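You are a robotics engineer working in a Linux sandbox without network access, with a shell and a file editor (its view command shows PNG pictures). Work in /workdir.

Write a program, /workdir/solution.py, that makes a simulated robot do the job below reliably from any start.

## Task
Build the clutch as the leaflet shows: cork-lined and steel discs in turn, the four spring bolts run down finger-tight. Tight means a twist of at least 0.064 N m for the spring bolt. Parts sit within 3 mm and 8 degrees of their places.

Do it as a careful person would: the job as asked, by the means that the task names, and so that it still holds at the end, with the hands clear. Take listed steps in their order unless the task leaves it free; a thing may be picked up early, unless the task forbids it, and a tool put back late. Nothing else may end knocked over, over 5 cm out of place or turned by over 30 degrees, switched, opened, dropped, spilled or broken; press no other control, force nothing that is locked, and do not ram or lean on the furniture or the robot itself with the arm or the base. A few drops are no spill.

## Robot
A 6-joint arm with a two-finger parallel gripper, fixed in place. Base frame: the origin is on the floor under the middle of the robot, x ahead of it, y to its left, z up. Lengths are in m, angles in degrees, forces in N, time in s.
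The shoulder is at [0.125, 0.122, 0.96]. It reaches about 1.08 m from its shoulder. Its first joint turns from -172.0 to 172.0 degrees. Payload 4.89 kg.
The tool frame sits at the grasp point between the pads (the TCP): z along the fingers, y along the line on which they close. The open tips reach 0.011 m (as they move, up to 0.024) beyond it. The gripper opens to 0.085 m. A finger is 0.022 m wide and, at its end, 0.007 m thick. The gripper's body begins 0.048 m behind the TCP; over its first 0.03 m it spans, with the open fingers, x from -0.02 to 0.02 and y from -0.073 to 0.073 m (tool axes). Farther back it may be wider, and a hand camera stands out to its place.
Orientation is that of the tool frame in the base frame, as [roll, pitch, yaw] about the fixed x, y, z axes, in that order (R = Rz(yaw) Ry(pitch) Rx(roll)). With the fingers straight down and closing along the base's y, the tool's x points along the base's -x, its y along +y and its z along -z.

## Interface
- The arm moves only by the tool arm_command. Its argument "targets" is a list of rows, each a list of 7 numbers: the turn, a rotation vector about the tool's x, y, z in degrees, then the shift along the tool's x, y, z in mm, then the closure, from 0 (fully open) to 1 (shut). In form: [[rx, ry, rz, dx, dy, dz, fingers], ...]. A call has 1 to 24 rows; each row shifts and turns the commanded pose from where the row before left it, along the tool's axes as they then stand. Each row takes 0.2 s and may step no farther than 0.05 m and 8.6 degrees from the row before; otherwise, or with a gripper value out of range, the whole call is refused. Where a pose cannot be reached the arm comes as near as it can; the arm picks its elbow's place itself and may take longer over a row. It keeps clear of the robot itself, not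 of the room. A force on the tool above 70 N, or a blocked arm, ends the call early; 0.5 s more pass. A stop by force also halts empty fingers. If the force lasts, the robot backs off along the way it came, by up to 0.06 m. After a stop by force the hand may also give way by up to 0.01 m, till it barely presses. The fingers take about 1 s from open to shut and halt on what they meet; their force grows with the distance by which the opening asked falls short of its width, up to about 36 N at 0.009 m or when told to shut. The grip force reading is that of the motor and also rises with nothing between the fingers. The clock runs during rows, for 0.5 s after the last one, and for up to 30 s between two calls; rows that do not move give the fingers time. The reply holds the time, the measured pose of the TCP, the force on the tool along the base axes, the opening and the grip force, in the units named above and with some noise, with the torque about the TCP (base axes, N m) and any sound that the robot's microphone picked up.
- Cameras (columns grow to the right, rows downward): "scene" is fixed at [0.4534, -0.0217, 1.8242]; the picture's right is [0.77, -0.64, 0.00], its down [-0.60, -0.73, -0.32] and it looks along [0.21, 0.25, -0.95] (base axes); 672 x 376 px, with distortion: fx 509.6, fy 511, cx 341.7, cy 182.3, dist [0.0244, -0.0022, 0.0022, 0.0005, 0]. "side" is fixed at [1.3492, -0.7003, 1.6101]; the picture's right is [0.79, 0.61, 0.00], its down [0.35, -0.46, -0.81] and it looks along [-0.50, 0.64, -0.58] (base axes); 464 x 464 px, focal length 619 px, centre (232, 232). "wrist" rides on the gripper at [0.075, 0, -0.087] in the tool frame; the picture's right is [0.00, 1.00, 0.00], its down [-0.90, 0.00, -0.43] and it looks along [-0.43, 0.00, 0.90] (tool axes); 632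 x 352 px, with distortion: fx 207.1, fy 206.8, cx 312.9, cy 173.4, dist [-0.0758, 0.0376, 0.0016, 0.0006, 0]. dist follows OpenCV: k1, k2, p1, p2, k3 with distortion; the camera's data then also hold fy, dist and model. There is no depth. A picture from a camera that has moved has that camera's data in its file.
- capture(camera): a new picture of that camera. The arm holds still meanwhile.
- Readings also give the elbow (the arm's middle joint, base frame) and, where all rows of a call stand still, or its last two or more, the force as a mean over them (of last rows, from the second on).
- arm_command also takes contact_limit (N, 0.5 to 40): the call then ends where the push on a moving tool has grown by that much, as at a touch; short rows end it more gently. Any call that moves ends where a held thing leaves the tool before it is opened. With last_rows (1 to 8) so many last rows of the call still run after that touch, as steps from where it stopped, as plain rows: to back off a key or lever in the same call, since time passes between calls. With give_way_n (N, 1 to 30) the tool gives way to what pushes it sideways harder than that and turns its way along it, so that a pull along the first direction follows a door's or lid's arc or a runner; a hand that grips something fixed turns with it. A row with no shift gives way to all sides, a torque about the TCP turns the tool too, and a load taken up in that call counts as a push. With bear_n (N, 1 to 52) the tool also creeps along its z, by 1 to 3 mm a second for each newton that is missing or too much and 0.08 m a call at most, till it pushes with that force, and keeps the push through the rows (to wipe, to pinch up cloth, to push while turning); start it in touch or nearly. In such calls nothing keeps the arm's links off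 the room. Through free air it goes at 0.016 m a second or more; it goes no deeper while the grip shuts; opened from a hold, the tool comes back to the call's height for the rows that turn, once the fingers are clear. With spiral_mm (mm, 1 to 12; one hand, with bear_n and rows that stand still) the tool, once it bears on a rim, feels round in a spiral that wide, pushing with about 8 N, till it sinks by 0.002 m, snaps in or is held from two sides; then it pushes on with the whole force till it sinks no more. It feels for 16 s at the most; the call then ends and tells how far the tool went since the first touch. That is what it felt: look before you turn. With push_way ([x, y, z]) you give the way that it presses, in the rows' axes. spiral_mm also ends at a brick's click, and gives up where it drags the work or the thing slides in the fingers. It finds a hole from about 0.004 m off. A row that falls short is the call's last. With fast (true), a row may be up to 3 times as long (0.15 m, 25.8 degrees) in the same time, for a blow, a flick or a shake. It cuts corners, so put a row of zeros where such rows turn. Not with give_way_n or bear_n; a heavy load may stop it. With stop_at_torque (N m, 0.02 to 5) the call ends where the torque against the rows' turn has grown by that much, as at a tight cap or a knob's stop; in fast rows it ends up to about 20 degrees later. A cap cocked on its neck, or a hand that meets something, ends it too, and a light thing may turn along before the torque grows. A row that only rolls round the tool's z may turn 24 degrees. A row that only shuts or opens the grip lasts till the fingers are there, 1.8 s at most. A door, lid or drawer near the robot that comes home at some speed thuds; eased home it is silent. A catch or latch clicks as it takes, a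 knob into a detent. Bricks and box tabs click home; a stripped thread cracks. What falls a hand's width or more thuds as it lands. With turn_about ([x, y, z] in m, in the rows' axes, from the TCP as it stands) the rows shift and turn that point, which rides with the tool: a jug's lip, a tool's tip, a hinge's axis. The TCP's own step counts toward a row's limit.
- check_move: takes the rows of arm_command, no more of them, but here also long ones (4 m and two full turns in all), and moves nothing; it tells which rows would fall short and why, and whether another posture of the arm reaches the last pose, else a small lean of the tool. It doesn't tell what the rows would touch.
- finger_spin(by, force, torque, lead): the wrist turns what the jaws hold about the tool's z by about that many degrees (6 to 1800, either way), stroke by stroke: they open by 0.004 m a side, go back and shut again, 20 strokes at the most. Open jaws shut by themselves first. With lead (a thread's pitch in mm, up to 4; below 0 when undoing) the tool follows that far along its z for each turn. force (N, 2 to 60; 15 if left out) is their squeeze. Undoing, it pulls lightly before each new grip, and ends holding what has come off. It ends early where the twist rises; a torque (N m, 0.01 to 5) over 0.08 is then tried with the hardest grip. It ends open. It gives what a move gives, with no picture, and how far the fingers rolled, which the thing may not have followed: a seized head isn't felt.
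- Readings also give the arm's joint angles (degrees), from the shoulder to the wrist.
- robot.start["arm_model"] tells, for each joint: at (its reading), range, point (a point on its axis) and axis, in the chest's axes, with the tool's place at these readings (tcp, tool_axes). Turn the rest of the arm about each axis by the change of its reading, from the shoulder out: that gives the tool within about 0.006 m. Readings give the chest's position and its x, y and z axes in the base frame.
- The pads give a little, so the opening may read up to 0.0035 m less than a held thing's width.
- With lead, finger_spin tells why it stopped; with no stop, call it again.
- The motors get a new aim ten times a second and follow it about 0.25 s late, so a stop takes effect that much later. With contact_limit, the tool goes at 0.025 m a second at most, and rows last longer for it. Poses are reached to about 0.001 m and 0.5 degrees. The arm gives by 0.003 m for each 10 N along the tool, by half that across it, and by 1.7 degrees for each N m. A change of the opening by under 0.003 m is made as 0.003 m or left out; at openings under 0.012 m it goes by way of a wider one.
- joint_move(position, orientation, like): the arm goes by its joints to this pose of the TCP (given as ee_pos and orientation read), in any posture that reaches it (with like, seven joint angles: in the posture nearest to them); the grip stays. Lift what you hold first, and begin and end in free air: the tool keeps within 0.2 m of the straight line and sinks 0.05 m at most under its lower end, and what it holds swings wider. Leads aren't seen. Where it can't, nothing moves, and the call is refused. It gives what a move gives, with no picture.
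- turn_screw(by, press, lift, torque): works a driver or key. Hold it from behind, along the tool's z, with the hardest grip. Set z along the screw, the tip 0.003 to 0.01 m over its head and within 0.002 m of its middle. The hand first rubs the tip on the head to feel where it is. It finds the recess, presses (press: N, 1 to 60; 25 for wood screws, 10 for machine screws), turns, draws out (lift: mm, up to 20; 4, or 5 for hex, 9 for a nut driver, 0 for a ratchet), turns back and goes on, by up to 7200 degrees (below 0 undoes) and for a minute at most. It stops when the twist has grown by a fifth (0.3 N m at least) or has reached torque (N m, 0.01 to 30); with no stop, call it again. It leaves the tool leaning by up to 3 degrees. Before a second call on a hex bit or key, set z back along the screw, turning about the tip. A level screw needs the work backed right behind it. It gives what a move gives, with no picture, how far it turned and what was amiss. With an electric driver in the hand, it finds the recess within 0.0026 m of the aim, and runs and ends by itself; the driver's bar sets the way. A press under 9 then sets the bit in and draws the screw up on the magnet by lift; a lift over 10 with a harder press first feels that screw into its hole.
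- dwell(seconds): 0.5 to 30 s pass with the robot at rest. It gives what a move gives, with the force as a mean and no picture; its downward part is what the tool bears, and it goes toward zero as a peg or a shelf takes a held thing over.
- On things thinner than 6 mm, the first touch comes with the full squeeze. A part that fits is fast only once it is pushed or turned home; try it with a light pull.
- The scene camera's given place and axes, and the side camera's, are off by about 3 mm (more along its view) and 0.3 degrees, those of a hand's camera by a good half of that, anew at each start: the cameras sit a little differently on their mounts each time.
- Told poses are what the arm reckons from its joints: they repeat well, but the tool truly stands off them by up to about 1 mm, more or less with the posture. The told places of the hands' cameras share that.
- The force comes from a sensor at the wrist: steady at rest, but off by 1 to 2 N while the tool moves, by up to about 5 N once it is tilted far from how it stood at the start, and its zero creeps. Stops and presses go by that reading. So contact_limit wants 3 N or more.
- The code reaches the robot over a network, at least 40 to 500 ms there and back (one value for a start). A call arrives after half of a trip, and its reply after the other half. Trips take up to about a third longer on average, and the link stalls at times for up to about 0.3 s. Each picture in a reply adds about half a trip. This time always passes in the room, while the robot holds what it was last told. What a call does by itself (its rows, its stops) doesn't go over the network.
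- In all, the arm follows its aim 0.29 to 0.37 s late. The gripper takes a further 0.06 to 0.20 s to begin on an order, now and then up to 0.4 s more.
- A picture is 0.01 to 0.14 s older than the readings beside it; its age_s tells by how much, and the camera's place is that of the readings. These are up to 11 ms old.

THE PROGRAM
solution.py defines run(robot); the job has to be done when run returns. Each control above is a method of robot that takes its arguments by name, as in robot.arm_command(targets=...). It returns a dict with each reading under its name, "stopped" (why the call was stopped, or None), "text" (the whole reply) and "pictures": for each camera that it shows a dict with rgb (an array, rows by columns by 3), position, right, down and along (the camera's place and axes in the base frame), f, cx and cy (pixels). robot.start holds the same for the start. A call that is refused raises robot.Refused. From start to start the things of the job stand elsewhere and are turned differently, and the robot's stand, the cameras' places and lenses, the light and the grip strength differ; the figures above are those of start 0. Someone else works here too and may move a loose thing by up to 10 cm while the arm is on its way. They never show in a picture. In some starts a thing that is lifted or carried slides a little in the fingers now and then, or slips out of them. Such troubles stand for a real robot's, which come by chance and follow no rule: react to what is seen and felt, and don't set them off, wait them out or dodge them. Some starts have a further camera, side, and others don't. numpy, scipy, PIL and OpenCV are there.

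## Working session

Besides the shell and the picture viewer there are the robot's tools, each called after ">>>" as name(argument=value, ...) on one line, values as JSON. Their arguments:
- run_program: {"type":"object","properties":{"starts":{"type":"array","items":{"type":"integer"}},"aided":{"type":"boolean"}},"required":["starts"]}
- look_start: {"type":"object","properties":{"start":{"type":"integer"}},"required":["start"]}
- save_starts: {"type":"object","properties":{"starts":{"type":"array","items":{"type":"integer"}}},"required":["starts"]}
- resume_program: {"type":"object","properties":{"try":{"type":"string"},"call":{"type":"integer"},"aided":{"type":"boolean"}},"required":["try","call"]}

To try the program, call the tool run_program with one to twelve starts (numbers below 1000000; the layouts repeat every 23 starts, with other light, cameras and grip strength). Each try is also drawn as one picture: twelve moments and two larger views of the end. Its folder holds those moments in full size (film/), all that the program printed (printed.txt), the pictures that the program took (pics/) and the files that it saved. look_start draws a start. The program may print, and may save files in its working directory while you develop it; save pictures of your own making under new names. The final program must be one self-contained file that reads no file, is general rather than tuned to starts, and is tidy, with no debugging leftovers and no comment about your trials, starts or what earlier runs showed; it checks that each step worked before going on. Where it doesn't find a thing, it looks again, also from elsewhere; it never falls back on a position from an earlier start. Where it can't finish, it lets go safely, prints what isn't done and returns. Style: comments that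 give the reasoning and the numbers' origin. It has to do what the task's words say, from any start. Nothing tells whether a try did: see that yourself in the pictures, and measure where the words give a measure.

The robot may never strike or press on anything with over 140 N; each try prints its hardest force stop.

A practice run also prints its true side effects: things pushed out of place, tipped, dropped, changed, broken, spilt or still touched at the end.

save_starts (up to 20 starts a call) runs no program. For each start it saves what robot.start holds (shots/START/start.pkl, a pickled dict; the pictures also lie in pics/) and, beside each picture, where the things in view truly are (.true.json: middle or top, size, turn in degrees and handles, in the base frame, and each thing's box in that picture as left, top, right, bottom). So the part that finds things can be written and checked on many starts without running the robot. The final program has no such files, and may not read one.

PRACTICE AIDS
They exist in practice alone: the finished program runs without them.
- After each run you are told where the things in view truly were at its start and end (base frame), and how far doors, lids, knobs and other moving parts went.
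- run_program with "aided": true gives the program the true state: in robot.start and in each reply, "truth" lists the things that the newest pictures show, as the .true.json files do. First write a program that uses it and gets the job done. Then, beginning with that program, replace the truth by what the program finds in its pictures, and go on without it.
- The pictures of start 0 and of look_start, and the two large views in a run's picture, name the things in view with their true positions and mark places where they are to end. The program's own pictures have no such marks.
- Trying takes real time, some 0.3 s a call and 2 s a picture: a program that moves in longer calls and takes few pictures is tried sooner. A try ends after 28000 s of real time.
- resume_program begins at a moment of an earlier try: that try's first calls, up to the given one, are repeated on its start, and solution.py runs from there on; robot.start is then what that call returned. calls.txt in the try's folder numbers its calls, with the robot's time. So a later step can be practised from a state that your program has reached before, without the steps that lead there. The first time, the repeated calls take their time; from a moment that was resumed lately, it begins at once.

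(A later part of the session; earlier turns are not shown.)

```bash
cd /workdir/dev; cat s1_core.py
```

```text
import itertools

import cv2
import numpy as np
from scipy import ndimage, optimize
from scipy.spatial.transform import Rotation

MM = 0.001
EX, EY, UP = np.eye(3)


class GiveUp(Exception):
    """A step cannot be finished."""


class Lost(Exception):
    """The held part has left the fingers, or sits in them so badly that it was put down."""


# ---------------------------------------------------------------- geometry

def unit(vector):
    return np.asarray(vector, float) / np.linalg.norm(vector)


def heading(degrees):
    return np.array([np.cos(np.radians(degrees)), np.sin(np.radians(degrees)), 0.0])


def azimuth(vector):
    return np.degrees(np.arctan2(vector[1], vector[0]))


def wrap(angle, period=360.0):
    return (angle + period / 2) % period - period / 2


def frame(origin=(0, 0, 0), axes=np.eye(3)):
    pose = np.eye(4)
    pose[:3, :3], pose[:3, 3] = axes, origin
    return pose


def turn(axis, degrees):
    return frame(axes=Rotation.from_rotvec(unit(axis) * np.radians(degrees)).as_matrix())


def shift(x=0.0, y=0.0, z=0.0):
    return frame((x, y, z))


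def frame_zx(origin, z_axis, x_hint):
    z_axis = unit(z_axis)
    y_axis = unit(np.cross(z_axis, x_hint))
    return frame(origin, np.column_stack([np.cross(y_axis, z_axis), y_axis, z_axis]))


def level(origin, yaw=0.0):
    return frame_zx(origin, UP, heading(yaw))


def downward(origin, yaw):
    """Fingers straight down, with the camera's side of the hand toward `yaw`."""
    return frame_zx(origin, -UP, heading(yaw))


def inverse(pose):
    return frame(-pose[:3, :3].T @ pose[:3, 3], pose[:3, :3].T)


def apply(pose, points):
    return np.asarray(points, float) @ pose[:3, :3].T + pose[:3, 3]


def moved(pose, offset):
    return frame(pose[:3, 3] + offset, pose[:3, :3])


def nudge(six):
    """The small motion given as a shift (m) and a rotation vector (rad)."""
    return frame(six[:3], Rotation.from_rotvec(six[3:6]).as_matrix())


def nudges(rows):
    """The same for many rows at once."""
    poses = np.tile(np.eye(4), (len(rows), 1, 1))
    poses[:, :3, :3], poses[:, :3, 3] = Rotation.from_rotvec(rows[:, 3:6]).as_matrix(), rows[:, :3]
    return poses


def as_six(pose):
    return np.r_[pose[:3, 3], Rotation.from_matrix(pose[:3, :3]).as_rotvec()]


def straight(start, end, step, turn_step=8.0):
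    """Poses along the straight way from start (left out) to end."""
    six = as_six(inverse(start) @ end)
    count = int(np.ceil(max(np.linalg.norm(six[:3]) / step, np.degrees(np.linalg.norm(six[3:])) / turn_step, 1)))
    return [start @ nudge(six * k / count) for k in range(1, count + 1)]


def circle(radius, count, z=0.0, phase=0.0):
    angles = np.radians(phase) + np.arange(count) * 2 * np.pi / count
    return np.column_stack([radius * np.cos(angles), radius * np.sin(angles), np.full(count, z)])


# ---------------------------------------------------------------- the hand's shape

FULL_OPENING = 85.3 * MM
PAD_HALF_WIDTH, PAD_THICKNESS = 11 * MM, 7 * MM
CAMERA_IN_TOOL = frame_zx((0.075, 0, -0.087), (-0.43, 0, 0.90), EY)


def tip_reach(opening):
    """How far the finger tips stand beyond the TCP. They swing on 57 mm links: 11 mm open, 24 mm shut."""
    sag = 57.15 - np.sqrt(57.15 ** 2 - (opening / MM / 2 - 4.9) ** 2)
    return (24 - 0.92 * sag) * MM


def hand_spheres(opening):
    """Rows of x, y, z and radius that cover the hand in the tool frame, measured in mm on pictures of it."""
    half, tip = opening / MM / 2, tip_reach(opening) / MM
    knuckle = np.array([0, 55.5 + 0.24 * half, -70 - 0.45 * half])
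    elbow = np.array([0, half + 22, tip - 54])
    finger = [(x, half + 3.5, tip - back, 3.5) for x in (-8, -4, 0, 4, 8) for back in (3, 9, 16, 24, 32)]
    finger += [(x, half + 9, tip - back, 4) for x in (-4, 4) for back in (11, 18, 26, 34)]
    finger += [(x, half + 8, tip - 46, 10) for x in (-8, 8)]
    finger += [(x, *(elbow + (knuckle - elbow) * part)[1:], 10) for x in (-7, 7) for part in (0, 0.25, 0.5, 0.75, 1)]
    finger += [(x, half / 2 + 9, -50, 11) for x in (-9, 9)] + [(0, 24, -68, 20), (0, 26, -90, 20)]
    body = [(0, 0, -66, 20), (-45, 0, -92, 20), (-45, 0, -112, 20), (85, 0, -98, 24), (58, 0, -118, 12)]
    body += [(0, 0, z, 41) for z in range(-125, -250, -20)]
    return np.array(finger + [(x, -y, z, r) for x, y, z, r in finger] + body) * MM


def place_spheres(pose, spheres):
    return np.column_stack([apply(pose, spheres[:, :3]), spheres[:, 3]])


class Solid:
    """A box standing on the plane z = 0 of its frame; rounding its upright edges fully makes a cylinder."""

    def __init__(self, pose, half_x, half_y, height, rounding=0.0):
        self.pose, self.local = pose, inverse(pose)
        self.half, self.height, self.rounding = np.array([half_x, half_y]), height, rounding

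    @classmethod
    def cylinder(cls, foot, radius, height):
        return cls(frame(foot), radius, radius, height, radius)

    def distance(self, points):
        local = apply(self.local, points)
        out = np.abs(local[..., :2]) - self.half + self.rounding
        side = np.linalg.norm(np.maximum(out, 0), axis=-1) + np.minimum(out.max(axis=-1), 0) - self.rounding
        over = np.abs(local[..., 2] - self.height / 2) - self.height / 2
        return np.hypot(np.maximum(side, 0), np.maximum(over, 0)) + np.minimum(np.maximum(side, over), 0)


def clearance(spheres, solids):
    return min(((solid.distance(spheres[:, :3]) - spheres[:, 3]).min() for solid in solids), default=1.0)


# ---------------------------------------------------------------- the arm

class Kinematics:
    """Closed-form model of the six-joint arm, elbow up, with its lengths read from the robot's own model."""

    REAL_JOINTS = [0, 1, 3, 4, 5, 6]  # the third of the seven readings never moves

    def __init__(self, start):
        model = start["arm_model"]
        points, axes = (np.array(model[key])[self.REAL_JOINTS] for key in ("point", "axis"))
        self.limits = np.array(model["range"])[self.REAL_JOINTS]
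        self.shoulder = np.array([*points[0, :2], points[1, 2]]) + start["chest position"]
        side = axes[1]
        self.upper, self.fore = (np.linalg.norm(np.cross(points[k + 1] - points[k], side)) for k in (1, 2))
        self.offset = (points[4] - points[0]) @ side
        self.wrist = (points[3] - points[5]) @ axes[4]
        self.tool = (model["tcp"] - points[4]) @ axes[5]

    def chain(self, joints):
        """The elbow, the first wrist joint, the wrist's corner, its centre, and the tool's pose."""
        base, lift, bend, pitch, swing, roll = np.radians(joints)
        ahead, side = np.array([np.cos(base), np.sin(base), 0]), np.array([-np.sin(base), np.cos(base), 0])
        elbow = self.shoulder + self.upper * (np.sin(lift) * ahead + np.cos(lift) * UP)
        first = elbow + self.fore * (np.sin(lift + bend) * ahead + np.cos(lift + bend) * UP)
        slope = lift + bend - pitch
        link, normal = np.cos(slope) * ahead - np.sin(slope) * UP, np.sin(slope) * ahead + np.cos(slope) * UP
        corner = first + self.offset * side
        centre = corner + self.wrist * link
        z_axis, across = np.cos(swing) * side - np.sin(swing) * normal, np.cos(swing) * normal + np.sin(swing) * side
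        x_axis, y_axis = -np.cos(roll) * link + np.sin(roll) * across, np.sin(roll) * link + np.cos(roll) * across
        pose = frame(centre + self.tool * z_axis, np.column_stack([x_axis, y_axis, z_axis]))
        return elbow, first, corner, centre, pose

    def pose(self, joints):
        return self.chain(joints)[-1]

    def link_spheres(self, joints):
        elbow, first, corner, centre, _ = self.chain(joints)
        parts = [(elbow, first, 6, 0.055), (first, corner, 3, 0.06), (corner, centre, 3, 0.06)]
        return np.vstack([np.column_stack([np.linspace(a, b, n), np.full(n, r)]) for a, b, n, r in parts])

    def solve(self, pose, margin=4.0):
        """Joint angles for this pose, `margin` degrees inside their ranges, or None."""
        z_axis = pose[:3, 2]
        centre = pose[:3, 3] - self.tool * z_axis - self.shoulder
        if np.hypot(*centre[:2]) < 1.5 * self.offset:
            return None
        base = np.arctan2(centre[1], centre[0]) - np.arcsin(self.offset / np.hypot(*centre[:2]))
        ahead, side = np.array([np.cos(base), np.sin(base), 0]), np.array([-np.sin(base), np.cos(base), 0])
        swing = np.arccos(np.clip(z_axis @ side, -1, 1))
        if np.sin(swing) < 0.17:  # within 10 degrees of the wrist's singular posture
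            return None
        normal = (np.cos(swing) * side - z_axis) / np.sin(swing)
        slope = np.arctan2(normal @ ahead, normal[2])
        link = np.cos(slope) * ahead - np.sin(slope) * UP
        out, high = (centre - self.wrist * link) @ ahead, (centre - self.wrist * link)[2]
        cosine = (out ** 2 + high ** 2 - self.upper ** 2 - self.fore ** 2) / (2 * self.upper * self.fore)
        if abs(cosine) > np.cos(np.radians(8 + margin)):  # a nearly straight elbow follows poorly
            return None
        bend = np.arccos(cosine)
        lift = np.arctan2(out, high) - np.arctan2(self.fore * np.sin(bend), self.upper + self.fore * cosine)
        roll = np.arctan2(pose[:3, 1] @ link, -pose[:3, 0] @ link)
        joints = np.degrees([base, lift, bend, lift + bend - slope, swing, roll])
        inside = (joints > self.limits[:, 0] + margin) & (joints < self.limits[:, 1] - margin)
        return joints if inside.all() else None


class Arm:
    """Turns poses into rows, and keeps track of the commanded pose from which the rows count."""

    def __init__(self, robot):
        self.robot, self.kinematics = robot, Kinematics(robot.start)
        self.closure = 1 - min(robot.start["grip_width"] / FULL_OPENING, 1)
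        self.holding = False
        self.random = np.random.default_rng(0)
        self.read(robot.start)
        self.anchor()

    def read(self, reply):
        self.reply = reply
        self.pose = frame(reply["ee_pos"], Rotation.from_euler("xyz", reply["orientation"], degrees=True).as_matrix())
        self.joints = np.array(reply["joint angles"])[Kinematics.REAL_JOINTS]
        self.force, self.width = np.array(reply["contact_force"]), reply["grip_width"]
        return reply

    def anchor(self):
        """After a stop the commanded pose is known only from the readings."""
        self.aim, self.moves_since_anchor = self.pose, 0

    def send(self, poses, closure=None, **options):
        """Runs through the poses; returns why the arm stopped early, or None."""
        self.closure = self.closure if closure is None else float(closure)
        rows, last = [], self.aim
        for pose in poses:
            six = as_six(inverse(last) @ pose)
            rows.append([*np.degrees(six[3:]).tolist(), *(six[:3] / MM).tolist(), self.closure])
            last = pose
        self.aim = last
        for first in range(0, len(rows), 24):
            stopped = self.read(self.robot.arm_command(targets=rows[first:first + 24], **options))["stopped"]
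            if stopped:
                self.anchor()
                return stopped
        return None

    def glide(self, poses, **options):
        """A move through free air: the reading then refines the estimate of the commanded pose."""
        stopped = self.send(poses, **options)
        if not stopped:
            self.moves_since_anchor += 1
            error = as_six(inverse(self.aim) @ self.pose)
            beyond_rounding = np.abs(error[:3]).max() > 1.2 * MM or np.abs(error[3:]).max() > np.radians(0.7)
            self.aim = self.aim @ nudge(error * (0.8 if beyond_rounding else max(0.5 / self.moves_since_anchor, 0.1)))
        return stopped

    def line(self, pose, step=30 * MM, **options):
        return self.glide(straight(self.aim, pose, step), **options)

    def settle(self, pose, error_of, tolerance, tries=8):
        """Moves are rounded to about a millimetre; a small detour with a turn in it rounds them anew."""
        for attempt in range(tries):
            if error_of(self.pose) < tolerance * (1 + attempt / tries):
                return
            detour = moved(pose, 2 * MM * UP) @ turn(self.random.normal(size=3), 2.0)
            self.glide(straight(self.aim, moved(detour, self.random.uniform(-2, 2, 3) * [MM, MM, 0]), 30 * MM) + [pose])

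    def open_to(self, opening):
        self.send([self.aim], closure=np.clip(1 - opening / FULL_OPENING, 0, 1))

    def rest_force(self):
        return np.array(self.read(self.robot.dwell(seconds=0.5))["contact_force"])


# ---------------------------------------------------------------- pictures

def read_pixels(image, pixels):
    flat = pixels.reshape(-1, 2)
    rows = np.resize(flat, (len(flat) // 1024 + 1, 1024, 2)).astype(np.float32)  # remap wants an oblong
    values = cv2.remap(image, rows, None, cv2.INTER_LINEAR, borderValue=(np.nan,) * 4)
    return values.reshape(-1, *image.shape[2:])[:len(flat)].reshape(*pixels.shape[:-1], *image.shape[2:])


class View:
    """A picture with its camera; `mount` corrects the camera's told pose, in the camera's own axes."""

    def __init__(self, picture, mount=np.eye(4)):
        self.rgb = np.array(picture["rgb"], np.float32)
        left, _, right = np.linalg.svd(np.column_stack([picture["right"], picture["down"], picture["along"]]))
        self.told = frame(picture["position"], left @ right)
        self.focal = np.array([picture["f"], picture.get("fy", picture["f"])])
        self.centre = np.array([picture["cx"], picture["cy"]])
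        self.distortion = np.array(picture.get("dist", np.zeros(5)), float)
        self.remount(mount)

    def remount(self, mount):
        self.pose = self.told @ mount
        self.local, self.position = inverse(self.pose), self.pose[:3, 3]

    def project(self, points):
        local = apply(self.local, points)
        depth = np.maximum(local[..., 2], 1e-3)
        x, y = np.clip(local[..., 0] / depth, -3, 3), np.clip(local[..., 1] / depth, -3, 3)
        k1, k2, p1, p2, k3 = self.distortion
        r2 = x * x + y * y
        gain = 1 + r2 * (k1 + r2 * (k2 + r2 * k3))
        bent = np.stack([x * gain + 2 * p1 * x * y + p2 * (r2 + 2 * x * x),
                         y * gain + p1 * (r2 + 2 * y * y) + 2 * p2 * x * y], axis=-1)
        return bent * self.focal + self.centre

    def rays(self, pixels):
        pixels = np.asarray(pixels, float)
        matrix = np.array([[self.focal[0], 0, self.centre[0]], [0, self.focal[1], self.centre[1]], [0, 0, 1]])
        flat = cv2.undistortPoints(pixels.reshape(-1, 1, 2), matrix, self.distortion).reshape(-1, 2)
        return (np.column_stack([flat, np.ones(len(flat))]) @ self.pose[:3, :3].T).reshape(*pixels.shape[:-1], 3)

    def at_height(self, pixels, z):
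        rays = self.rays(pixels)
        return self.position + rays * ((z - self.position[2]) / rays[..., 2:])

    def sample(self, points, image=None):
        """The picture's (or a like-sized image's) values where these points appear; NaN outside it."""
        return read_pixels(self.rgb if image is None else image, self.project(points))

    def cover(self, hulls, grow=0):
        """The pixels covered by the convex hulls of these sets of points."""
        mask = np.zeros(self.rgb.shape[:2], np.uint8)
        for points in hulls:
            cv2.fillConvexPoly(mask, cv2.convexHull(np.round(self.project(points) * 8).astype(np.int32)), 1, shift=3)
        return cv2.dilate(mask, np.ones((2 * grow + 1, 2 * grow + 1))) > 0

    def blank_hand(self, opening):
        """Blanks the pixels in which the hand's own camera sees the fingers."""
        mask = np.zeros(self.rgb.shape[:2], np.uint8)
        tool = self.told @ inverse(CAMERA_IN_TOOL)
        spheres = place_spheres(tool, hand_spheres(opening))
        for centre, radius in zip(spheres[:, :3], spheres[:, 3] + 4 * MM):
            depth = apply(self.local, centre)[2]
            if depth > 30 * MM:
                cv2.circle(mask, self.project(centre).astype(int).tolist(), int(self.focal[0] * radius / depth), 1, -1)
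        self.rgb[mask > 0] = np.nan


class Patch:
    """A grid on the plane z = 0 of a frame, for redrawing pictures as seen square to that plane."""

    def __init__(self, pose, half_x, half_y, cell):
        self.pose, self.cell = pose, cell
        self.x, self.y = np.meshgrid(*(np.arange(-round(h / cell), round(h / cell) + 1) * cell for h in (half_x, half_y)))
        self.points = apply(pose, np.stack([self.x, self.y, 0 * self.x], axis=-1))

    def point(self, row, column):
        return apply(self.pose, (self.x[0, 0] + column * self.cell, self.y[0, 0] + row * self.cell, 0))


def peak(image):
    """Row and column of the highest value, between the cells, and that value."""
    row, column = np.unravel_index(np.argmax(image), image.shape)
    near = np.pad(image, 1, mode="edge")[row:row + 3, column:column + 3]
    steps = [(a - c) / min(2 * (a - 2 * b + c), -1e-12) for a, b, c in (near[:, 1], near[1])]
    return row + steps[0], column + steps[1], image[row, column]


def correlate(image, template, mask=None):
    """Normalised correlation of the template, centred on each cell of the image."""
    image = np.where(np.isnan(image), np.nanmean(image) if np.isfinite(image).any() else 0, image).astype(np.float32)
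    weight = np.ones_like(template, np.float32) if mask is None else mask.astype(np.float32)
    weight = weight / weight.sum()
    template = template - (template * weight).sum()
    template = (template / np.sqrt((template ** 2 * weight).sum())).astype(np.float32)
    image = image - image.mean()
    spread = cv2.filter2D(image ** 2, -1, weight) - cv2.filter2D(image, -1, weight) ** 2
    return cv2.filter2D(image, -1, template * weight) / np.sqrt(np.maximum(spread, 0) + 0.02 * image.var() + 1e-9)


def search(score, middle, spread, count=600, rounds=14, seed=0):
    """Maximises a score of many parameter rows at once by the cross-entropy method; returns the row and its score."""
    random = np.random.default_rng(seed)
    rows = middle + random.normal(size=(4 * count, len(middle))) * spread
    for _ in range(rounds):
        scores = score(rows)
        order = np.argsort(-scores)[:count // 12]
        best, top = rows[order], scores[order[0]]
        pick = best[random.integers(len(best), size=(3, count))]
        rows = np.vstack([best, pick[0] + 0.5 * (pick[1] - pick[2]) + 0.01 * random.normal(size=pick[0].shape) * spread])
    return best[0], top
```

```bash
cd /workdir/dev; cat s2_kit.py s3_fixtures.py s4_discs.py
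```

```text
# ---------------------------------------------------------------- the kit's fixed parts
# Sizes were triangulated from close pictures. Heights count from the bench top; the kit's frame stands on the
# bench under the basket's middle, x along the base's long side.

BENCH_GUESS = 0.75  # only a seed for the first look; the calibration measures the height
BASE_HALF, BASE_TOP = (90 * MM, 80 * MM), 8 * MM
GEAR_RADIUS, GEAR_TOP = 75 * MM, 26 * MM
BASKET_RADIUS, BASKET_FLOOR, BASKET_TOP = 65 * MM, 34.5 * MM, 61.5 * MM
HUB_TOP, SHAFT_TOP, POST_TOP = 58.5 * MM, 54.5 * MM, 82.5 * MM
POSTS = circle(28 * MM, 4, POST_TOP, 45)
BORES = np.vstack([POSTS, (0, 0, SHAFT_TOP)])


def brightness(rgb):
    return np.log(rgb.mean(axis=-1) + 12)


def blueness(rgb):
    return np.log((rgb[..., 2] + 12) / (rgb[..., 0] + 12))


def soft_disc(x, y, radius, blur):
    return np.clip((radius - np.hypot(x, y)) / blur + 0.5, 0, 1)


def base_candidates(view, bench):
    """Likely frames of the kit in a distant picture: an oblong bluer than both its surround and its middle."""
    patch = Patch(frame((0, 0, bench + BASE_TOP)), 1.2, 1.2, 5 * MM)
    blue = view.sample(patch.points, blueness(view.rgb))
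    blue = np.where(np.isnan(blue), np.nanmedian(blue), blue).astype(np.float32)
    grid = Patch(frame(), 0.15, 0.15, 5 * MM)
    radius, yaws, scores = np.hypot(grid.x, grid.y), np.arange(0, 180, 5), []

    def mean_over(zone):
        return cv2.filter2D(blue, -1, (zone / zone.sum()).astype(np.float32))

    middle = mean_over(radius < 50 * MM)
    for yaw in yaws:
        out = np.max(np.abs(apply(turn(UP, -yaw), grid.points)[..., :2]) - BASE_HALF, axis=-1)
        corners = mean_over((out < 0) & (radius > GEAR_RADIUS + 5 * MM))
        scores.append(np.minimum(corners - mean_over((out > 5 * MM) & (out < 30 * MM)), 4 * (corners - middle)))
    best, found = np.max(scores, axis=0), []
    while best.max() > 0.4 and len(found) < 3:
        row, column, score = peak(best)
        yaw = yaws[np.argmax([image[round(row), round(column)] for image in scores])]
        found.append((score, level(patch.point(row, column) - BASE_TOP * UP, yaw)))
        best[np.linalg.norm(patch.points - patch.point(row, column), axis=-1) < 0.1] = 0
    return found


def bore_response(view, patch, radius=3 * MM, rim=5 * MM):
    """How much each cell of the patch looks like a dark bore in a light rim."""
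    grid = Patch(frame(), rim, rim, patch.cell)
    template = -soft_disc(grid.x, grid.y, radius, 1 * MM)
    return correlate(view.sample(patch.points, brightness(view.rgb)), template, np.hypot(grid.x, grid.y) < rim - 0.3 * MM)


def find_bore(view, guess, reach, **sizes):
    """The middle of the bore near `guess`, at the height of the guess, and how well it matches."""
    patch = Patch(frame(guess), reach + 7 * MM, reach + 7 * MM, 0.2 * MM)
    row, column, score = peak(np.where(np.hypot(patch.x, patch.y) < reach, bore_response(view, patch, **sizes), -1))
    return patch.point(row, column), score


def match_posts(view, kit):
    """The kit's frame shifted and turned to where this close picture shows the four posts, and the match."""
    patch = Patch(kit @ shift(z=POST_TOP), 70 * MM, 70 * MM, 0.5 * MM)
    response, best = bore_response(view, patch), (-1, kit)
    for yaw in range(-15, 16):
        cells = np.round(apply(turn(UP, yaw), POSTS)[:, :2] / patch.cell).astype(int)
        each = np.array([np.roll(response, (-y, -x), axis=(0, 1)) for x, y in cells])
        score = (each.mean(axis=0) + each.min(axis=0)) / 2
        row, column, value = peak(np.where(np.hypot(patch.x, patch.y) < 35 * MM, score, -1))
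        if value > best[0]:
            best = value, level(patch.point(row, column) - POST_TOP * UP, azimuth(kit[:3, 0]) + yaw)
    return best


def calibrate(views, kit):
    """Fits the hand camera's mount and the kit's frame together to the five bores as seen from all sides.

    Returns both and the remaining error in pixels. The mount is told to within about 2 mm and 0.2 degrees.
    """
    mount = np.eye(4)

    def model(unknown):
        return nudge(unknown[:6]), kit @ nudge(np.r_[unknown[6:9], 0, 0, unknown[9]])

    def errors(unknown):
        trial_mount, trial_kit = model(unknown)
        for view in views:
            view.remount(trial_mount)
        misses = [(view.project(apply(trial_kit, bore)) - pixel) / 0.2 for view, bore, pixel in sightings]
        return np.r_[np.ravel(misses), unknown[:3] / (2 * MM), unknown[3:6] / np.radians(0.25)]

    for reach in (6 * MM, 2 * MM):
        sightings = []
        for view in views:
            guess = match_posts(view, kit)[1] if reach > 3 * MM else kit
            for bore in BORES:
                point, score = find_bore(view, apply(guess, bore), reach)
                if score > 0.7:
                    sightings.append((view, bore, view.project(point)))
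        if len(sightings) < 3 * len(views):
            return mount, kit, np.inf
        fit = optimize.least_squares(errors, np.r_[as_six(mount), np.zeros(4)], x_scale=1e-3, loss="soft_l1")
        error = 0.2 * np.median(np.abs(errors(fit.x)[:-6]))
        mount, kit = model(fit.x)
    return mount, kit, error


# ---------------------------------------------------------------- the leaflet, the rack and the block

LEAFLET_HALF, LEAFLET_LENGTH, LEAFLET_FOOT, LEAFLET_LEAN = 211 * MM, 300 * MM, 10 * MM, 30.0


def leaflet_sheet(foot):
    """The sheet's frame, z up along it and y into its stand, from a level frame under its lower edge."""
    return foot @ shift(z=LEAFLET_FOOT) @ turn(EX, -LEAFLET_LEAN)


def find_leaflet(views, kit):
    """The level frame under the leaflet's lower edge: along its outline, paper lies inside and wood outside."""
    def outline(inset):
        bottom = [(x, 0, inset) for x in np.linspace(-0.19, 0.19, 14)]
        sides = [(side * (LEAFLET_HALF - inset), 0, z) for side in (-1, 1) for z in np.linspace(0.02, 0.2, 7)]
        return apply(leaflet_sheet(frame()), bottom + sides)

    def score(places, yaw, gap):
        total = 0
        for view, paper in zip(views, papers):
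            inside, outside = (view.sample(apply(kit, places[:, None] + apply(turn(UP, yaw), outline(inset))), paper)
                               for inset in (gap, -gap))
            total = total + np.clip(np.nan_to_num(inside - outside), -0.6, 0.6).mean(axis=1)
        return total / len(views)

    papers = [cv2.GaussianBlur(brightness(view.rgb) + blueness(view.rgb), (0, 0), 1) for view in views]
    places = Patch(shift(y=0.1), 0.45, 0.35, 10 * MM).points.reshape(-1, 3)
    yaws = np.arange(-45, 46, 3)
    scores = np.array([score(places, yaw, 7 * MM) for yaw in yaws])
    best = np.unravel_index(np.argmax(scores), scores.shape)
    places, yaws = Patch(frame(places[best[1]]), 0.012, 0.012, 1.5 * MM).points.reshape(-1, 3), yaws[best[0]] + np.arange(-3, 3.1, 0.5)
    scores = np.array([score(places, yaw, 3 * MM) for yaw in yaws])
    best = np.unravel_index(np.argmax(scores), scores.shape)
    return kit @ level(places[best[1]], yaws[best[0]]), scores[best]


# ---------------------------------------------------------------- seeing discs
# A disc's frame has z along its axis and x through a tab (cork) or a tooth (steel): it fits the basket when it
# lies parallel to the kit's frame, or turned from it by whole periods.

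DISC_RADIUS, WALL_RADIUS, SPLINE_RADIUS = 58.3 * MM, 60 * MM, 44 * MM


def arcs(radius, middles, half_angle, count, outward=1):
    """Rows of x, y and the outward normal's x, y along arcs of a circle."""
    angles = np.radians(np.add.outer(middles, np.linspace(-half_angle, half_angle, count))).ravel()
    directions = np.column_stack([np.cos(angles), np.sin(angles)])
    return np.hstack([radius * directions, outward * directions])


def flanks(radius, middles, half_width, outward=1):
    """The same on both sides of tabs or notches."""
    return np.array([[*(radius * heading(a) + side * half_width * heading(a + 90))[:2], *outward * side * heading(a + 90)[:2]]
                     for a in middles for side in (-1, 1)])


class DiscKind:
    def __init__(self, name, thickness, inner, reach, period, outline, grey_weight):
        self.name, self.thickness, self.inner, self.reach, self.period = name, thickness, inner, reach, period
        self.outline, self.grey_weight = np.vstack(outline), grey_weight

    def features(self, view):
        """Cork stands out by its colour, steel mostly by its brightness."""
        return np.dstack([self.grey_weight * brightness(view.rgb), blueness(view.rgb)])

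    def spheres(self):
        middle, half = (self.reach + self.inner) / 2, (self.reach - self.inner) / 2
        return np.vstack([np.column_stack([circle(middle + side * (half - 3 * MM), 48), np.full(48, 3 * MM)]) for side in (-1, 1)])

    def evidence(self, poses, views, images):
        """For each pose, how much of the outline is marked by an edge: 0 by chance, 0.15 to 0.4 on a disc.

        In an image with one channel, only edges count on whose inner side the values are higher.
        """
        across, axis = poses[:, :3, :2].transpose(0, 2, 1), poses[:, None, :3, 2]
        points, normals = poses[:, None, :3, 3] + self.outline[:, :2] @ across, self.outline[:, 2:] @ across
        tangents, total = np.cross(axis, normals) * MM, 0
        for view, image in zip(views, images):
            sight = points - view.position
            face = -np.sign((sight * axis).sum(-1))  # the lining shows on the near face
            if self is STEEL:  # bare steel shows best where it stands against what is behind it
                face = face * np.sign((sight * normals).sum(-1))
            edge = points + axis * face[..., None] * self.thickness / 2
            pixels = view.project(edge)
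            along = view.project(edge + tangents) - pixels
            step = along[..., ::-1] * (1, -1) / (np.linalg.norm(along, axis=-1, keepdims=True) + 1e-9)
            step *= np.sign(((view.project(edge + normals * MM) - pixels) * step).sum(-1, keepdims=True))
            rise = read_pixels(image, pixels - step) - read_pixels(image, pixels + step)
            contrast = np.linalg.norm(rise, axis=-1) if image.ndim == 3 else np.maximum(rise, 0)
            total = total + np.nan_to_num(contrast / (contrast + 0.12) - (0.3 if image.ndim == 3 else 0.15)).mean(axis=1)
        return total / len(views)

    def fit(self, views, guess, spread, images=None, penalty=None, **effort):
        """The best pose near the guess, `spread` being the doubt in m and degrees along the guess's own axes."""
        images = images or [self.features(view) for view in views]

        def score(rows):
            poses = guess @ nudges(rows)
            return self.evidence(poses, views, images) - (0 if penalty is None else penalty(poses))

        row, value = search(score, np.zeros(6), np.r_[spread[:3], np.radians(spread[3:])], **effort)
        return guess @ nudge(row), value


TABS, TEETH = np.arange(0, 360, 45), np.arange(0, 360, 30)
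CORK = DiscKind("cork-lined disc", 3 * MM, 45 * MM, 64 * MM, 45, grey_weight=0.35, outline=[
    arcs(57.4 * MM, TABS + 22.5, 16.9, 4), arcs(47 * MM, TABS + 22.5, 16.9, 4, -1),  # the lining's own edges
    arcs(64 * MM, TABS, 0, 1), flanks(61.5 * MM, TABS, 7 * MM)])
STEEL = DiscKind("steel disc", 2 * MM, 41 * MM, DISC_RADIUS, 30, grey_weight=1.0, outline=[
    arcs(DISC_RADIUS, TEETH, 12, 5), arcs(41 * MM, TEETH, 0, 1, -1), arcs(45 * MM, TEETH + 15, 0, 1, -1),
    flanks(43 * MM, TEETH + 15, 5 * MM, -1)])
PACK = [CORK, STEEL] * 4 + [CORK]  # from the floor up, as the leaflet shows


def seat_height(index):
    return BASKET_FLOOR + sum(kind.thickness for kind in PACK[:index]) + PACK[index].thickness / 2


def tilt_of(pose):
    return np.degrees(np.arccos(min(abs(pose[2, 2]), 1)))


def disc_in_basket(views, kit, index):
    """The pose of the uppermost disc in the kit's frame, whether that is its seat, and the evidence for it.

    A disc that is not on its seat is wedged aslant on the hub, which takes about 10 degrees, or lies on top.
    """
    kind, seat, images = PACK[index], seat_height(index), []
    for view in views:
        # Steel is lighter than the wall's shaded face; the wall's own rim has its light side outward.
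        image = kind.features(view) if kind is CORK else brightness(view.rgb)
        image[view.cover([apply(kit, np.vstack([circle(SPLINE_RADIUS + MM, 24, z) for z in (HUB_TOP, seat)]))])] = np.nan
        images.append(image)

    def unlikely(poses):
        """By how much the disc would cut into the discs below or into the wall, or hang in the air."""
        rim = inverse(kit) @ poses @ np.column_stack([circle(DISC_RADIUS, 24), np.ones(24)]).T
        into_wall = np.minimum(np.hypot(rim[:, 0], rim[:, 1]) - WALL_RADIUS - 0.5 * MM, BASKET_TOP - rim[:, 2])
        cutting = np.maximum(seat - 0.5 * MM - rim[:, 2], into_wall).max(axis=1)
        lowest, highest = rim[:, 2].min(axis=1), rim[:, 2].max(axis=1)
        hanging = np.maximum(HUB_TOP - 1 * MM - highest, np.minimum(lowest - seat - 3 * MM, HUB_TOP - 1 * MM - (lowest + highest) / 2) / 3)
        return 0.04 * np.maximum(np.maximum(cutting, hanging), 0) / MM

    home = kind.fit(views, kit @ shift(z=seat), (0.7 * MM, 0.7 * MM, 0, 0, 0, 1), images, count=60, rounds=6)
    guesses = [((seat + HUB_TOP) / 2 + 3 * MM, (MM, MM, 6 * MM, 9, 9, 2)), (BASKET_TOP + 2 * MM, (5 * MM, 5 * MM, 3 * MM, 4, 4, 12))]
    fits = [kind.fit(views, kit @ shift(z=height), spread, images, unlikely, count=300) for height, spread in guesses]
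    pose, value = max(fits, key=lambda fit: fit[1])
    seated = home[1] > max(0.85 * value, 0.05) and np.linalg.norm((inverse(kit) @ home[0])[:2, 3]) < 2.5 * MM
    return inverse(kit) @ (home[0] if seated else pose), seated, (home[1], *[f[1] for f in fits])
```

```bash
cd /workdir/dev; cat s6_move.py s7_survey.py x_base.py x_disc.py common.py show.py build.sh
```

```text
# ---------------------------------------------------------------- moving among the things

NO_LOAD = np.zeros((0, 4))


class Mover:
    """Plans the arm's ways round what is known to stand on the bench."""

    def __init__(self, robot):
        self.robot, self.arm = robot, Arm(robot)
        self.kinematics = self.arm.kinematics
        self.bench, self.mount = BENCH_GUESS, np.eye(4)
        self.load = NO_LOAD

    def solids(self):
        return []

    def room(self, poses, opening, solids, load=NO_LOAD):
        """The least distance of hand, load and arm from the solids, and of all but the finger tips from the bench."""
        spheres = []
        hand = np.vstack([hand_spheres(opening), load])
        for pose in poses:
            joints = self.kinematics.solve(pose, margin=2.0)
            if joints is None:
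                return -1.0
            spheres += [place_spheres(pose, hand), self.kinematics.link_spheres(joints)]
        spheres = np.vstack(spheres)
        bulky = spheres[spheres[:, 3] > 5 * MM]
        return min(clearance(spheres, solids), (bulky[:, 2] - bulky[:, 3]).min() - self.bench)

    def swing(self, start, end):
        """Poses along the way on which all joints turn evenly, which keeps them inside their ranges."""
        first, last = (self.kinematics.solve(pose, margin=0.0) for pose in (start, end))
        if first is None or last is None:
            return None
        fine = [self.kinematics.pose(joints) for joints in np.linspace(first, last, 121)[1:-1]] + [end]
        steps = np.array([as_six(inverse(a) @ b) for a, b in zip([start] + fine, fine)])
        effort = np.cumsum(np.maximum(np.linalg.norm(steps[:, :3], axis=1) / 0.04,
                                      np.degrees(np.linalg.norm(steps[:, 3:], axis=1)) / 7.0))
        marks = np.searchsorted(effort, np.linspace(0, effort[-1], int(np.ceil(effort[-1])) + 1)[1:-1])
        return [fine[mark] for mark in marks] + [end]

    def raised(self, pose, height):
        """The pose lifted to that height, and drawn toward the robot where it is out of reach otherwise."""
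        inward = -unit((pose[:3, 3] - self.kinematics.shoulder) * (1, 1, 0))
        for pull in (0, 0.02, 0.05, 0.1) if height > pose[2, 3] else ():
            lifted = moved(pose, (height - pose[2, 3]) * UP + pull * inward)
            if self.kinematics.solve(lifted) is not None:
                return lifted
        return pose

    def plan(self, start, goal, margin):
        """The lowest way that leaves the margin, or as much as its two ends do; None if every way collides."""
        solids, opening = self.solids(), self.arm.width
        ends = min(self.room([pose], opening, solids, self.load) for pose in (start, goal))
        ways = []
        for height in [0.0, *(self.bench + np.arange(0.1, 0.56, 0.05))]:
            first, last = self.raised(start, height), self.raised(goal, height)
            middle = self.swing(first, last)
            if middle is None or (height and first is start and last is goal):
                continue
            way = (straight(start, first, 0.03) if first is not start else []) + middle
            way += straight(last, goal, 0.03) if last is not goal else []
            finely = [pose for a, b in zip([start] + way, way) for pose in straight(a, b, 0.015, 8.5)]
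            ways.append((self.room(finely, opening, solids, self.load), way))
            if ways[-1][0] > min(margin, ends - 1 * MM):
                break
        room, way = max(ways, key=lambda entry: entry[0], default=(-1, None))
        if room < min(2 * MM, max(ends, -5 * MM) - 1 * MM):
            return None
        return [pose for a, b in zip([start] + way, way) for pose in straight(a, b, 0.049, 8.5)]

    def travel(self, goal, margin=25 * MM):
        for _ in range(3):
            way = self.plan(self.arm.aim, goal, margin)
            if way is None:
                raise GiveUp("the arm finds no free way to a pose that it needs")
            stopped = self.arm.glide(way + [goal])
            self.check_grip()
            if not stopped:
                return
        raise GiveUp(f"the arm is stopped again and again: {stopped}")

    def check_grip(self):
        if self.arm.holding and self.arm.width < 1 * MM:
            raise Lost

    def easiest(self, poses, opening, margin=10 * MM, solids=None, load=NO_LOAD):
        """Of the poses that leave the margin, the one that the joints reach with least turning; None if none does."""
        solids = self.solids() if solids is None else solids
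        reachable = [(pose, joints) for pose in poses if (joints := self.kinematics.solve(pose)) is not None]
        reachable.sort(key=lambda entry: np.linalg.norm((entry[1] - self.arm.joints) * (1, 1, 1, 1, 1, 0.5)))
        return next((pose for pose, _ in reachable if self.room([pose], opening, solids, load) > margin), None)

    def capture(self, camera="wrist"):
        picture = self.robot.capture(camera=camera)["pictures"][camera]
        return View(picture, self.mount if camera == "wrist" else np.eye(4))

    def look(self, target, distance, yaw, slant=15.0, leeway=30.0):
        """A picture of the target from about that side, or None where the hand has no room for it."""
        for farther, aside in itertools.product((0, 0.04, 0.08), np.linspace(0, leeway, 4)):
            poses = [camera_pose(target, distance + farther, yaw + side, slant) for side in (-aside, aside)]
            pose = self.easiest(poses, self.arm.width, 20 * MM, load=self.load)
            if pose is not None and self.plan(self.arm.aim, pose, 25 * MM) is not None:
                self.travel(pose)
                return self.capture()
        return None


def camera_pose(target, distance, yaw, slant):
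    """The tool pose at which the camera sees the target from the side `yaw`, `slant` degrees off the plumb line.

    The fingers fill the picture's lower half, so the target is put 12 degrees above its middle.
    """
    back = np.cos(np.radians(slant)) * UP + np.sin(np.radians(slant)) * heading(yaw)
    return frame_zx(target + distance * back, -back, heading(yaw - 90)) @ turn(EX, -12) @ inverse(CAMERA_IN_TOOL)


# ---------------------------------------------------------------- finding out where everything stands

class Surveyor(Mover):
    """Finds the kit and what stands round it, and calibrates the hand's camera on it."""

    def __init__(self, robot):
        super().__init__(robot)
        self.kit = self.leaflet = None

    def fixtures(self):
        if self.leaflet is None:  # nothing is known yet but that the leaflet is the tallest thing on the bench
            return [Solid(frame((0, 0, self.bench)), 2, 2, 0.265)]
        foot = self.kit[:3, 3]
        return [Solid(self.kit, *BASE_HALF, BASE_TOP), Solid.cylinder(foot, GEAR_RADIUS, GEAR_TOP),
                Solid.cylinder(foot, BASKET_RADIUS, BASKET_TOP), Solid.cylinder(foot, 33 * MM, POST_TOP),
                Solid(leaflet_sheet(self.leaflet) @ shift(y=0.1), LEAFLET_HALF, 0.1, LEAFLET_LENGTH),
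                Solid(self.kit @ shift(-.271, -.018), .135, .064, .132), Solid(self.kit @ shift(.346, -.03), .017, .112, .03)]

    def solids(self):
        return self.fixtures()

    def toward_robot(self, point):
        return azimuth(self.kinematics.shoulder - point)

    def find_kit(self):
        """Looks for the blue base from afar, with the arm swung aside where it hides it, and confirms it from above."""
        self.arm.open_to(FULL_OPENING)
        self.arm.line(self.raised(self.arm.aim, self.bench + 0.36))
        home = self.arm.joints
        for aside in (0, 40, -40, 80, -80):
            if aside:
                self.travel(self.kinematics.pose(home + (aside, 0, 0, 0, 0, 0)))
            views = [self.capture(camera) for camera in self.robot.start["pictures"]]
            guesses = sorted((found for view in views for found in base_candidates(view, self.bench)), key=lambda f: -f[0])
            for _, guess in guesses[:3]:
                above = self.look(guess[:3, 3], 0.45, self.toward_robot(guess[:3, 3]), leeway=90)
                for _, kit in base_candidates(above, self.bench) if above else []:
                    if np.linalg.norm(kit[:3, 3] - guess[:3, 3]) < 0.06:
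                        faces_robot = (kit[:3, 3] - self.kinematics.shoulder) @ kit[:3, 1] > 0
                        self.kit = kit if faces_robot else kit @ turn(UP, 180)
                        return [above, self.capture("scene")]
        raise GiveUp("the clutch basket is nowhere to be seen")

    def survey(self):
        views = self.find_kit()
        ahead = azimuth(self.kit[:3, 1])
        views += [view for side in (-90, 90) if (view := self.look(apply(self.kit, (0, 0.1, 0)), 0.45, ahead + side, leeway=60))]
        self.leaflet, match = find_leaflet(views, self.kit)
        if match < 0.15:
            raise GiveUp("the leaflet, which the arm has to keep clear of, is not to be made out")
        self.calibrate()

    def calibrate(self):
        """Views from all round fix the camera's mount across the tool; near, far and slanting ones fix it along it."""
        views, front = [], azimuth(-self.kit[:3, 1])
        for distance, side, slant in [(0.17, 90, 12), (0.16, 135, 15), (0.17, 45, 40), (0.25, 0, 12), (0.16, 0, 0),
                                      (0.17, -45, 40), (0.17, -90, 12), (0.16, -135, 15)]:
            view = self.look(apply(self.kit, (0, 0, POST_TOP)), distance, front + side, slant)
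            if view is not None:
                match, kit = match_posts(view, self.kit)
                if match > 0.6:
                    views.append(view)
                    self.kit = kit
        if len(views) < 4:
            raise GiveUp("the four posts of the hub are not to be made out")
        self.mount, self.kit, error = calibrate(views, self.kit)
        print("cal", len(views), round(error, 3), (as_six(self.mount) * 1000).round(1), self.kit[:3, 3].round(4), round(azimuth(self.kit[:3, 0]), 2))


import pickle, inspect
class Log:
    def __init__(s, robot):
        s.r = robot; s.start = robot.start; s.Refused = robot.Refused; s.n = 0; s.tag = ''; s.truth = robot.start.get('truth', []); s.last = robot.start
    def capture(s, camera):
        r = s.r.capture(camera=camera); s.n += 1; s.truth = [dict(t, tilt=min(t['tilt'], 180 - t['tilt']), flipped=t['tilt'] > 90) for t in r.get('truth', [])]
        names = [f.function for f in inspect.stack()[1:7] if f.function not in ('capture', '<listcomp>', '<genexpr>')]
        p = dict(r['pictures'][camera]); p['truth'] = s.truth; p['who'] = names; p['tag'] = s.tag; p['width'] = s.last['grip_width']
        p['ee'] = (s.last['ee_pos'], s.last['orientation']); p['camera'] = camera
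        if getattr(s, 'job', None) is not None: p['mount'] = s.job.mount; p['kit'] = s.job.kit
        pickle.dump(p, open(f'c{s.n:03d}_{s.tag}.pkl', 'wb'))
        return r
    def __getattr__(s, k):
        f = getattr(s.r, k)
        def g(**a):
            r = f(**a); s.last = r
            open('calls.log', 'a').write(f"{r['time']:.1f} {s.tag} {k} {({x: y for x, y in a.items() if x != 'targets'})} rows {len(a.get('targets', []))} | " + r['text'].replace('\n', '; ') + '\n')
            return r
        return g

def disc_pose(kit,az,tilt,h,fwd,flip):
    D=kit@turn(UP,az)@shift(fwd,0,h)@turn(EY,tilt)
    return D@frame_zx((-0.069,0,0),EX,EY*flip)
def top(L,m,cork):
    t=[t for t in L.truth if t['name'].startswith('cork' if cork else 'steel') and t['tilt']<60]
    if not t: return None
    t=max(t,key=lambda t:t['centre'][2]); return t
def fmt(t,m):
    return None if t is None else ((apply(inverse(m.kit),t['centre'])*1000).round(1).tolist(),t['tilt'],t['yaw'])
def run(robot):
    out=open('out.txt','w',buffering=1)
    try: go(robot,out)
    finally: out.close()
def go(robot,out):
    L=Log(robot); m=L.job=Surveyor(L); a=m.arm; L.tag='find'
    m.survey(); kit=m.kit; front=azimuth(-kit[:3,1])
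    L.tag='rack'
    for u,side,sl,d in [(-.2,0,12,.2),(-.34,0,12,.2),(-.27,0,45,.2)]:
        m.look(apply(m.kit,(u,-.018,.09)),d,front+side,sl)
    L.tag='parts'
    for u,v,sl in [(-.15,-.08,12),(.1,-.08,12),(.33,-.1,12),(.33,.1,30),(.1,.12,12),(-.15,.12,12)]:
        if m.look(apply(m.kit,(u,v,0)),.33,front,sl,leeway=60) is None: print('no view',u,v)
    for i in range(9):
        cork=i%2==0; k=-(i//2) if cork else 4-i//2
        c=apply(kit,(-.271+k*.03,-.018,0.069 if cork else 0.068))
        G=downward(c+0.069*UP,front); L.tag=f'pick{i}'
        a.open_to(16*MM)
        m.travel(moved(G,0.04*UP)); a.line(G,step=10*MM)
        a.open_to(0); w=a.width
        a.line(moved(G,0.04*UP),step=10*MM); a.line(moved(G,0.15*UP))
        m.load=np.array([(x,0,0.069+y,0.008) for x,y,_ in circle(0.056,24)])
        m.capture()
        azs=np.arange(22.5,360,45) if cork else np.arange(0,360,30)
        C={az*f:disc_pose(kit,az,15,64*MM,1*MM,f) for az in azs if az for f in (1,-1)}
        P=m.easiest(list(C.values()),0.003,10*MM,m.solids()[4:])
        az=abs([k for k in C if C[k] is P][0])
        m.travel(moved(P,0.05*UP)); L.tag=f'put{i}'
        a.line(moved(P,0.016*UP)); m.capture('scene'); m.capture(); held=top(L,m,cork)
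        pass
        st=a.line(P,step=1.5*MM,contact_limit=4)
        print('\n',i,az,w==a.width or (w,a.width),fmt(held,m),round((a.pose[2,3]-P[2,3])*1000),end=' ',file=out)
        if a.width<1*MM: print('LOST at',i); return
        m.load=NO_LOAD
        a.send([moved(a.aim,1*MM*UP),moved(a.aim,2*MM*UP)],closure=1-13/85.3)
        a.line(a.aim@shift(z=-0.021),step=3*MM)
        a.line(moved(a.aim@shift(z=-0.02),0.04*UP))
        a.open_to(FULL_OPENING)
        for n in range(3):
            L.tag=f'res{i}_{n}'
            m.look(apply(kit,(0,0,.055)),0.16,front,0); t=top(L,m,cork)
            want=36+2.5*i
            good=t is None or (t['tilt']<2 and abs(t['centre'][2]*1000-750-want)<2); print('ok' if t and good else fmt(t,m),end=' ',file=out)
            if good: break
            m.look(apply(kit,(0,0,.055)),0.17,front+90,25)
            back=kit[:3,3]-apply(kit@turn(UP,az),(1,0,0))
            w=18*MM; a.open_to(w)
            Q=m.easiest([downward(kit[:3,3]+back*(54*MM+w/2)+(HUB_TOP+tip_reach(w))*UP,azimuth(back)+s) for s in (90,-90)],w,-1,m.solids()[4:])
            m.travel(moved(Q,0.04*UP)); a.line(moved(Q,0.02*UP))
            st=a.send(straight(a.aim,moved(Q,0.002*UP),2*MM)+straight(moved(Q,0.002*UP),moved(Q,-0.007*UP+1.5*MM*back),1.2*MM),contact_limit=12)
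            print('press',round((a.pose[2,3]-Q[2,3])*1000),end=' ',file=out)
            a.line(moved(a.aim,0.04*UP)); a.open_to(FULL_OPENING)
        else: print('STUCK at',i); return
import glob,pickle,json,sys,time,os
for f in sorted(glob.glob('/workdir/dev/s[0-9]*_*.py')): exec(compile(open(f).read(),f,'exec'))
from truth import things,bench
np.set_printoptions(precision=4,suppress=True,linewidth=160)
def load(f): return pickle.load(open(f,'rb'))
def pic(run,n,cam='wrist'):
    d=glob.glob(f'/workdir/runs/{run}*')[0] if not os.path.isdir(str(run)) else run
    p=json.load(open(f'{d}/pics/{n:03d}_{cam}.json')); p['rgb']=cv2.imread(f'{d}/pics/{n:03d}_{cam}.png')[:,:,::-1]; return p
def tile(ims,cols,out='/workdir/v/a.png'):
    ims=[np.clip(np.nan_to_num(i),0,255).astype(np.uint8) for i in ims]
    ims=[np.dstack([i]*3) if i.ndim==2 else i[:,:,::-1] for i in ims]
    h=max(i.shape[0] for i in ims); w=max(i.shape[1] for i in ims)
    ims=[cv2.copyMakeBorder(np.ascontiguousarray(i),0,h-i.shape[0]+2,0,w-i.shape[1]+2,0) for i in ims]
    while len(ims)%cols: ims.append(ims[0]*0)
    cv2.imwrite(out,np.vstack([np.hstack(ims[i:i+cols]) for i in range(0,len(ims),cols)]))
def label(im,t):
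    im=np.ascontiguousarray(np.clip(np.nan_to_num(im),0,255).astype(np.uint8)); cv2.putText(im,str(t),(3,14),0,0.45,(255,255,0),1); return im
def view(f,blank=True):
    p=load(f); V=View(p,p['mount'] if p['camera']=='wrist' else np.eye(4)); V.p=p; V.kit=p['kit']; V.name=f[-26:]
    if p['camera']=='wrist' and blank: V.blank_hand(p['width'])
    return V
def draw(V,pts,col=(255,0,0),im=None,sc=1):
    for x,y in (V.project(pts).reshape(-1,2)+0.5)*sc-0.5: cv2.circle(im,(int(round(x)),int(round(y))),1 if sc>1.5 else 0,col,-1)
def crop(V,centre,half,sc,pts=[]):
    im=cv2.resize(np.nan_to_num(V.rgb,nan=255).astype(np.uint8),None,fx=sc,fy=sc,interpolation=cv2.INTER_CUBIC)
    for p,c in pts: draw(V,p,c,im,sc)
    x,y=((V.project(np.array(centre))+0.5)*sc).astype(int); h=int(half*sc)
    im=cv2.copyMakeBorder(im,h,h,h,h,0); x=np.clip(x,0,im.shape[1]-2*h); y=np.clip(y,0,im.shape[0]-2*h)
    return im[y:y+2*h,x:x+2*h]
import sys,pickle,cv2,numpy as np
def load(f): return pickle.load(open(f,'rb'))
if __name__=='__main__':
    out=sys.argv[1]; sc=float(sys.argv[2]); cols=int(sys.argv[3]); ims=[]
    for f in sys.argv[4:]:
        crop=None
        if ':' in f: f,c=f.split(':'); crop=list(map(int,c.split(',')))
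        im=load(f)['rgb'][:,:,::-1] if f.endswith('pkl') else cv2.imread(f)
        if crop: im=im[crop[1]:crop[3],crop[0]:crop[2]]
        im=cv2.resize(im,None,fx=sc,fy=sc,interpolation=cv2.INTER_CUBIC if sc>1 else cv2.INTER_AREA)
        cv2.putText(im,f.split('/')[-1],(3,14),0,0.5,(0,255,255),1); ims.append(im)
    h=max(i.shape[0] for i in ims); w=max(i.shape[1] for i in ims)
    ims=[cv2.copyMakeBorder(i,0,h-i.shape[0],0,w-i.shape[1],0) for i in ims]
    while len(ims)%cols: ims.append(ims[0]*0)
    cv2.imwrite(out,np.vstack([np.hstack(ims[i:i+cols]) for i in range(0,len(ims),cols)]))
#!/bin/bash
cd /workdir/dev; cat s[0-9]*_*.py "$@" > ../solution.py; python3 -m py_compile ../solution.py && wc -l ../solution.py
```

View /workdir/start0/pics/000_scene.png

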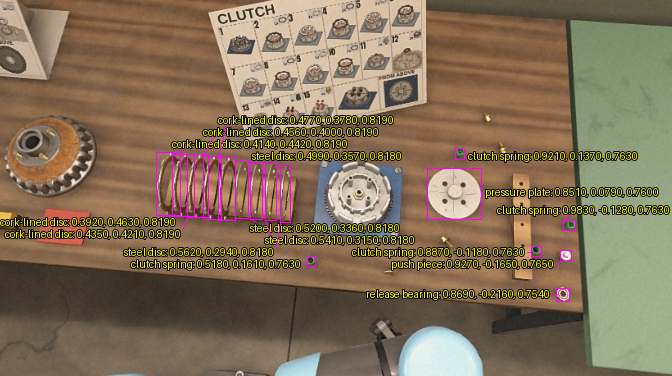

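```bash
cd /workdir; ls runs/004_start0 runs/004_start0/pics runs/003_start0/pics | head -120; ls runs/013_start5 | head -100; cat dev/truth.py; ls shots | head -30
```

```text
runs/003_start0/pics:
000_scene.json
000_scene.png
000_side.json
000_side.png
000_wrist.json
000_wrist.png
002_wrist.json
002_wrist.png
005_wrist.json
005_wrist.png
008_wrist.json
008_wrist.png
009_side.json
009_side.png
013_wrist.json
013_wrist.png
017_wrist.json
017_wrist.png

runs/004_start0:
b0.pkl
b30.pkl
b55.pkl
b80.pkl
b90.pkl
bolt.pkl
bolt0.pkl
bu45.pkl
calls.txt
d0.pkl
d1.pkl
d2.pkl
d3.pkl
film
film.png
leaf.pkl
pics
pp.pkl
pp0.pkl
printed.txt
push.pkl
push0.pkl
solution.py
spring.pkl

runs/004_start0/pics:
000_scene.json
000_scene.png
000_side.json
000_side.png
000_wrist.json
000_wrist.png
004_wrist.json
004_wrist.png
007_wrist.json
007_wrist.png
009_wrist.json
009_wrist.png
011_wrist.json
011_wrist.png
013_wrist.json
013_wrist.png
019_wrist.json
019_wrist.png
023_wrist.json
023_wrist.png
028_wrist.json
028_wrist.png
033_wrist.json
033_wrist.png
038_wrist.json
038_wrist.png
043_wrist.json
043_wrist.png
045_wrist.json
045_wrist.png
051_wrist.json
051_wrist.png
053_wrist.json
053_wrist.png
058_wrist.json
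058_wrist.png
063_wrist.json
063_wrist.png
065_wrist.json
065_wrist.png
070_wrist.json
070_wrist.png
c001_find.pkl
c002_find.pkl
c003_find.pkl
c004_find.pkl
c005_find.pkl
c006_find.pkl
c007_find.pkl
c008_find.pkl
c009_find.pkl
c010_find.pkl
c011_find.pkl
c012_find.pkl
c013_find.pkl
c014_find.pkl
c015_find.pkl
c016_rack.pkl
c017_rack.pkl
c018_rack.pkl
c019_parts.pkl
c020_parts.pkl
c021_parts.pkl
c022_parts.pkl
c023_parts.pkl
c024_parts.pkl
c025_pick0.pkl
c026_put0.pkl
c027_put0.pkl
c028_res0_0.pkl
c029_res0_0.pkl
c030_res0_1.pkl
c031_pick1.pkl
c032_put1.pkl
c033_put1.pkl
c034_res1_0.pkl
c035_pick2.pkl
c036_put2.pkl
c037_put2.pkl
c038_res2_0.pkl
c039_pick3.pkl
c040_put3.pkl
c041_put3.pkl
c042_res3_0.pkl
c043_pick4.pkl
c044_put4.pkl
c045_put4.pkl
c046_res4_0.pkl
c047_pick5.pkl
c048_put5.pkl
c049_put5.pkl
c050_res5_0.pkl
c051_pick6.pkl
c052_put6.pkl
c053_put6.pkl
c054_res6_0.pkl
c055_pick7.pkl
c056_put7.pkl
c057_put7.pkl
c058_res7_0.pkl
c059_pick8.pkl
c060_put8.pkl
c061_put8.pkl
c062_res8_0.pkl
calls.log
calls.txt
film
film.png
out.txt
pics
printed.txt
solution.py
import json,numpy as np
def things(s):
    seen={}
    for c in ['scene','side','wrist']:
        try: d=json.load(open(f'/workdir/shots/{s%23}/pics/000_{c}.true.json'))
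        except: continue
        for t in d['things']: seen[(t['name'],tuple(t['centre']))]=t
    return list(seen.values())
def bench(s):
    T=things(s)
    ck=np.array([t['centre'] for t in T if t['name'].startswith('cork')]); st=np.array([t['centre'] for t in T if t['name'].startswith('steel')])
    u=st.mean(0)-ck.mean(0); a=np.radians(round(np.degrees(np.arctan2(u[1],u[0]))/45)*45); u=np.array([np.cos(a),np.sin(a),0]); v=np.array([-u[1],u[0],0])
    o=np.vstack([ck,st]).mean(0); o[2]=0
    return o,u,v
0
1
10
11
12
13
14
15
16
17
18
19
2
20
21
22
3
4
5
6
7
8
9
```

```bash
cd /workdir; python3 dev/show.py v/a.png 1.0 2 runs/004_start0/{leaf,bolt,bolt0,pp,push,push0,spring,b55}.pkl
```

```text
(no output)
```

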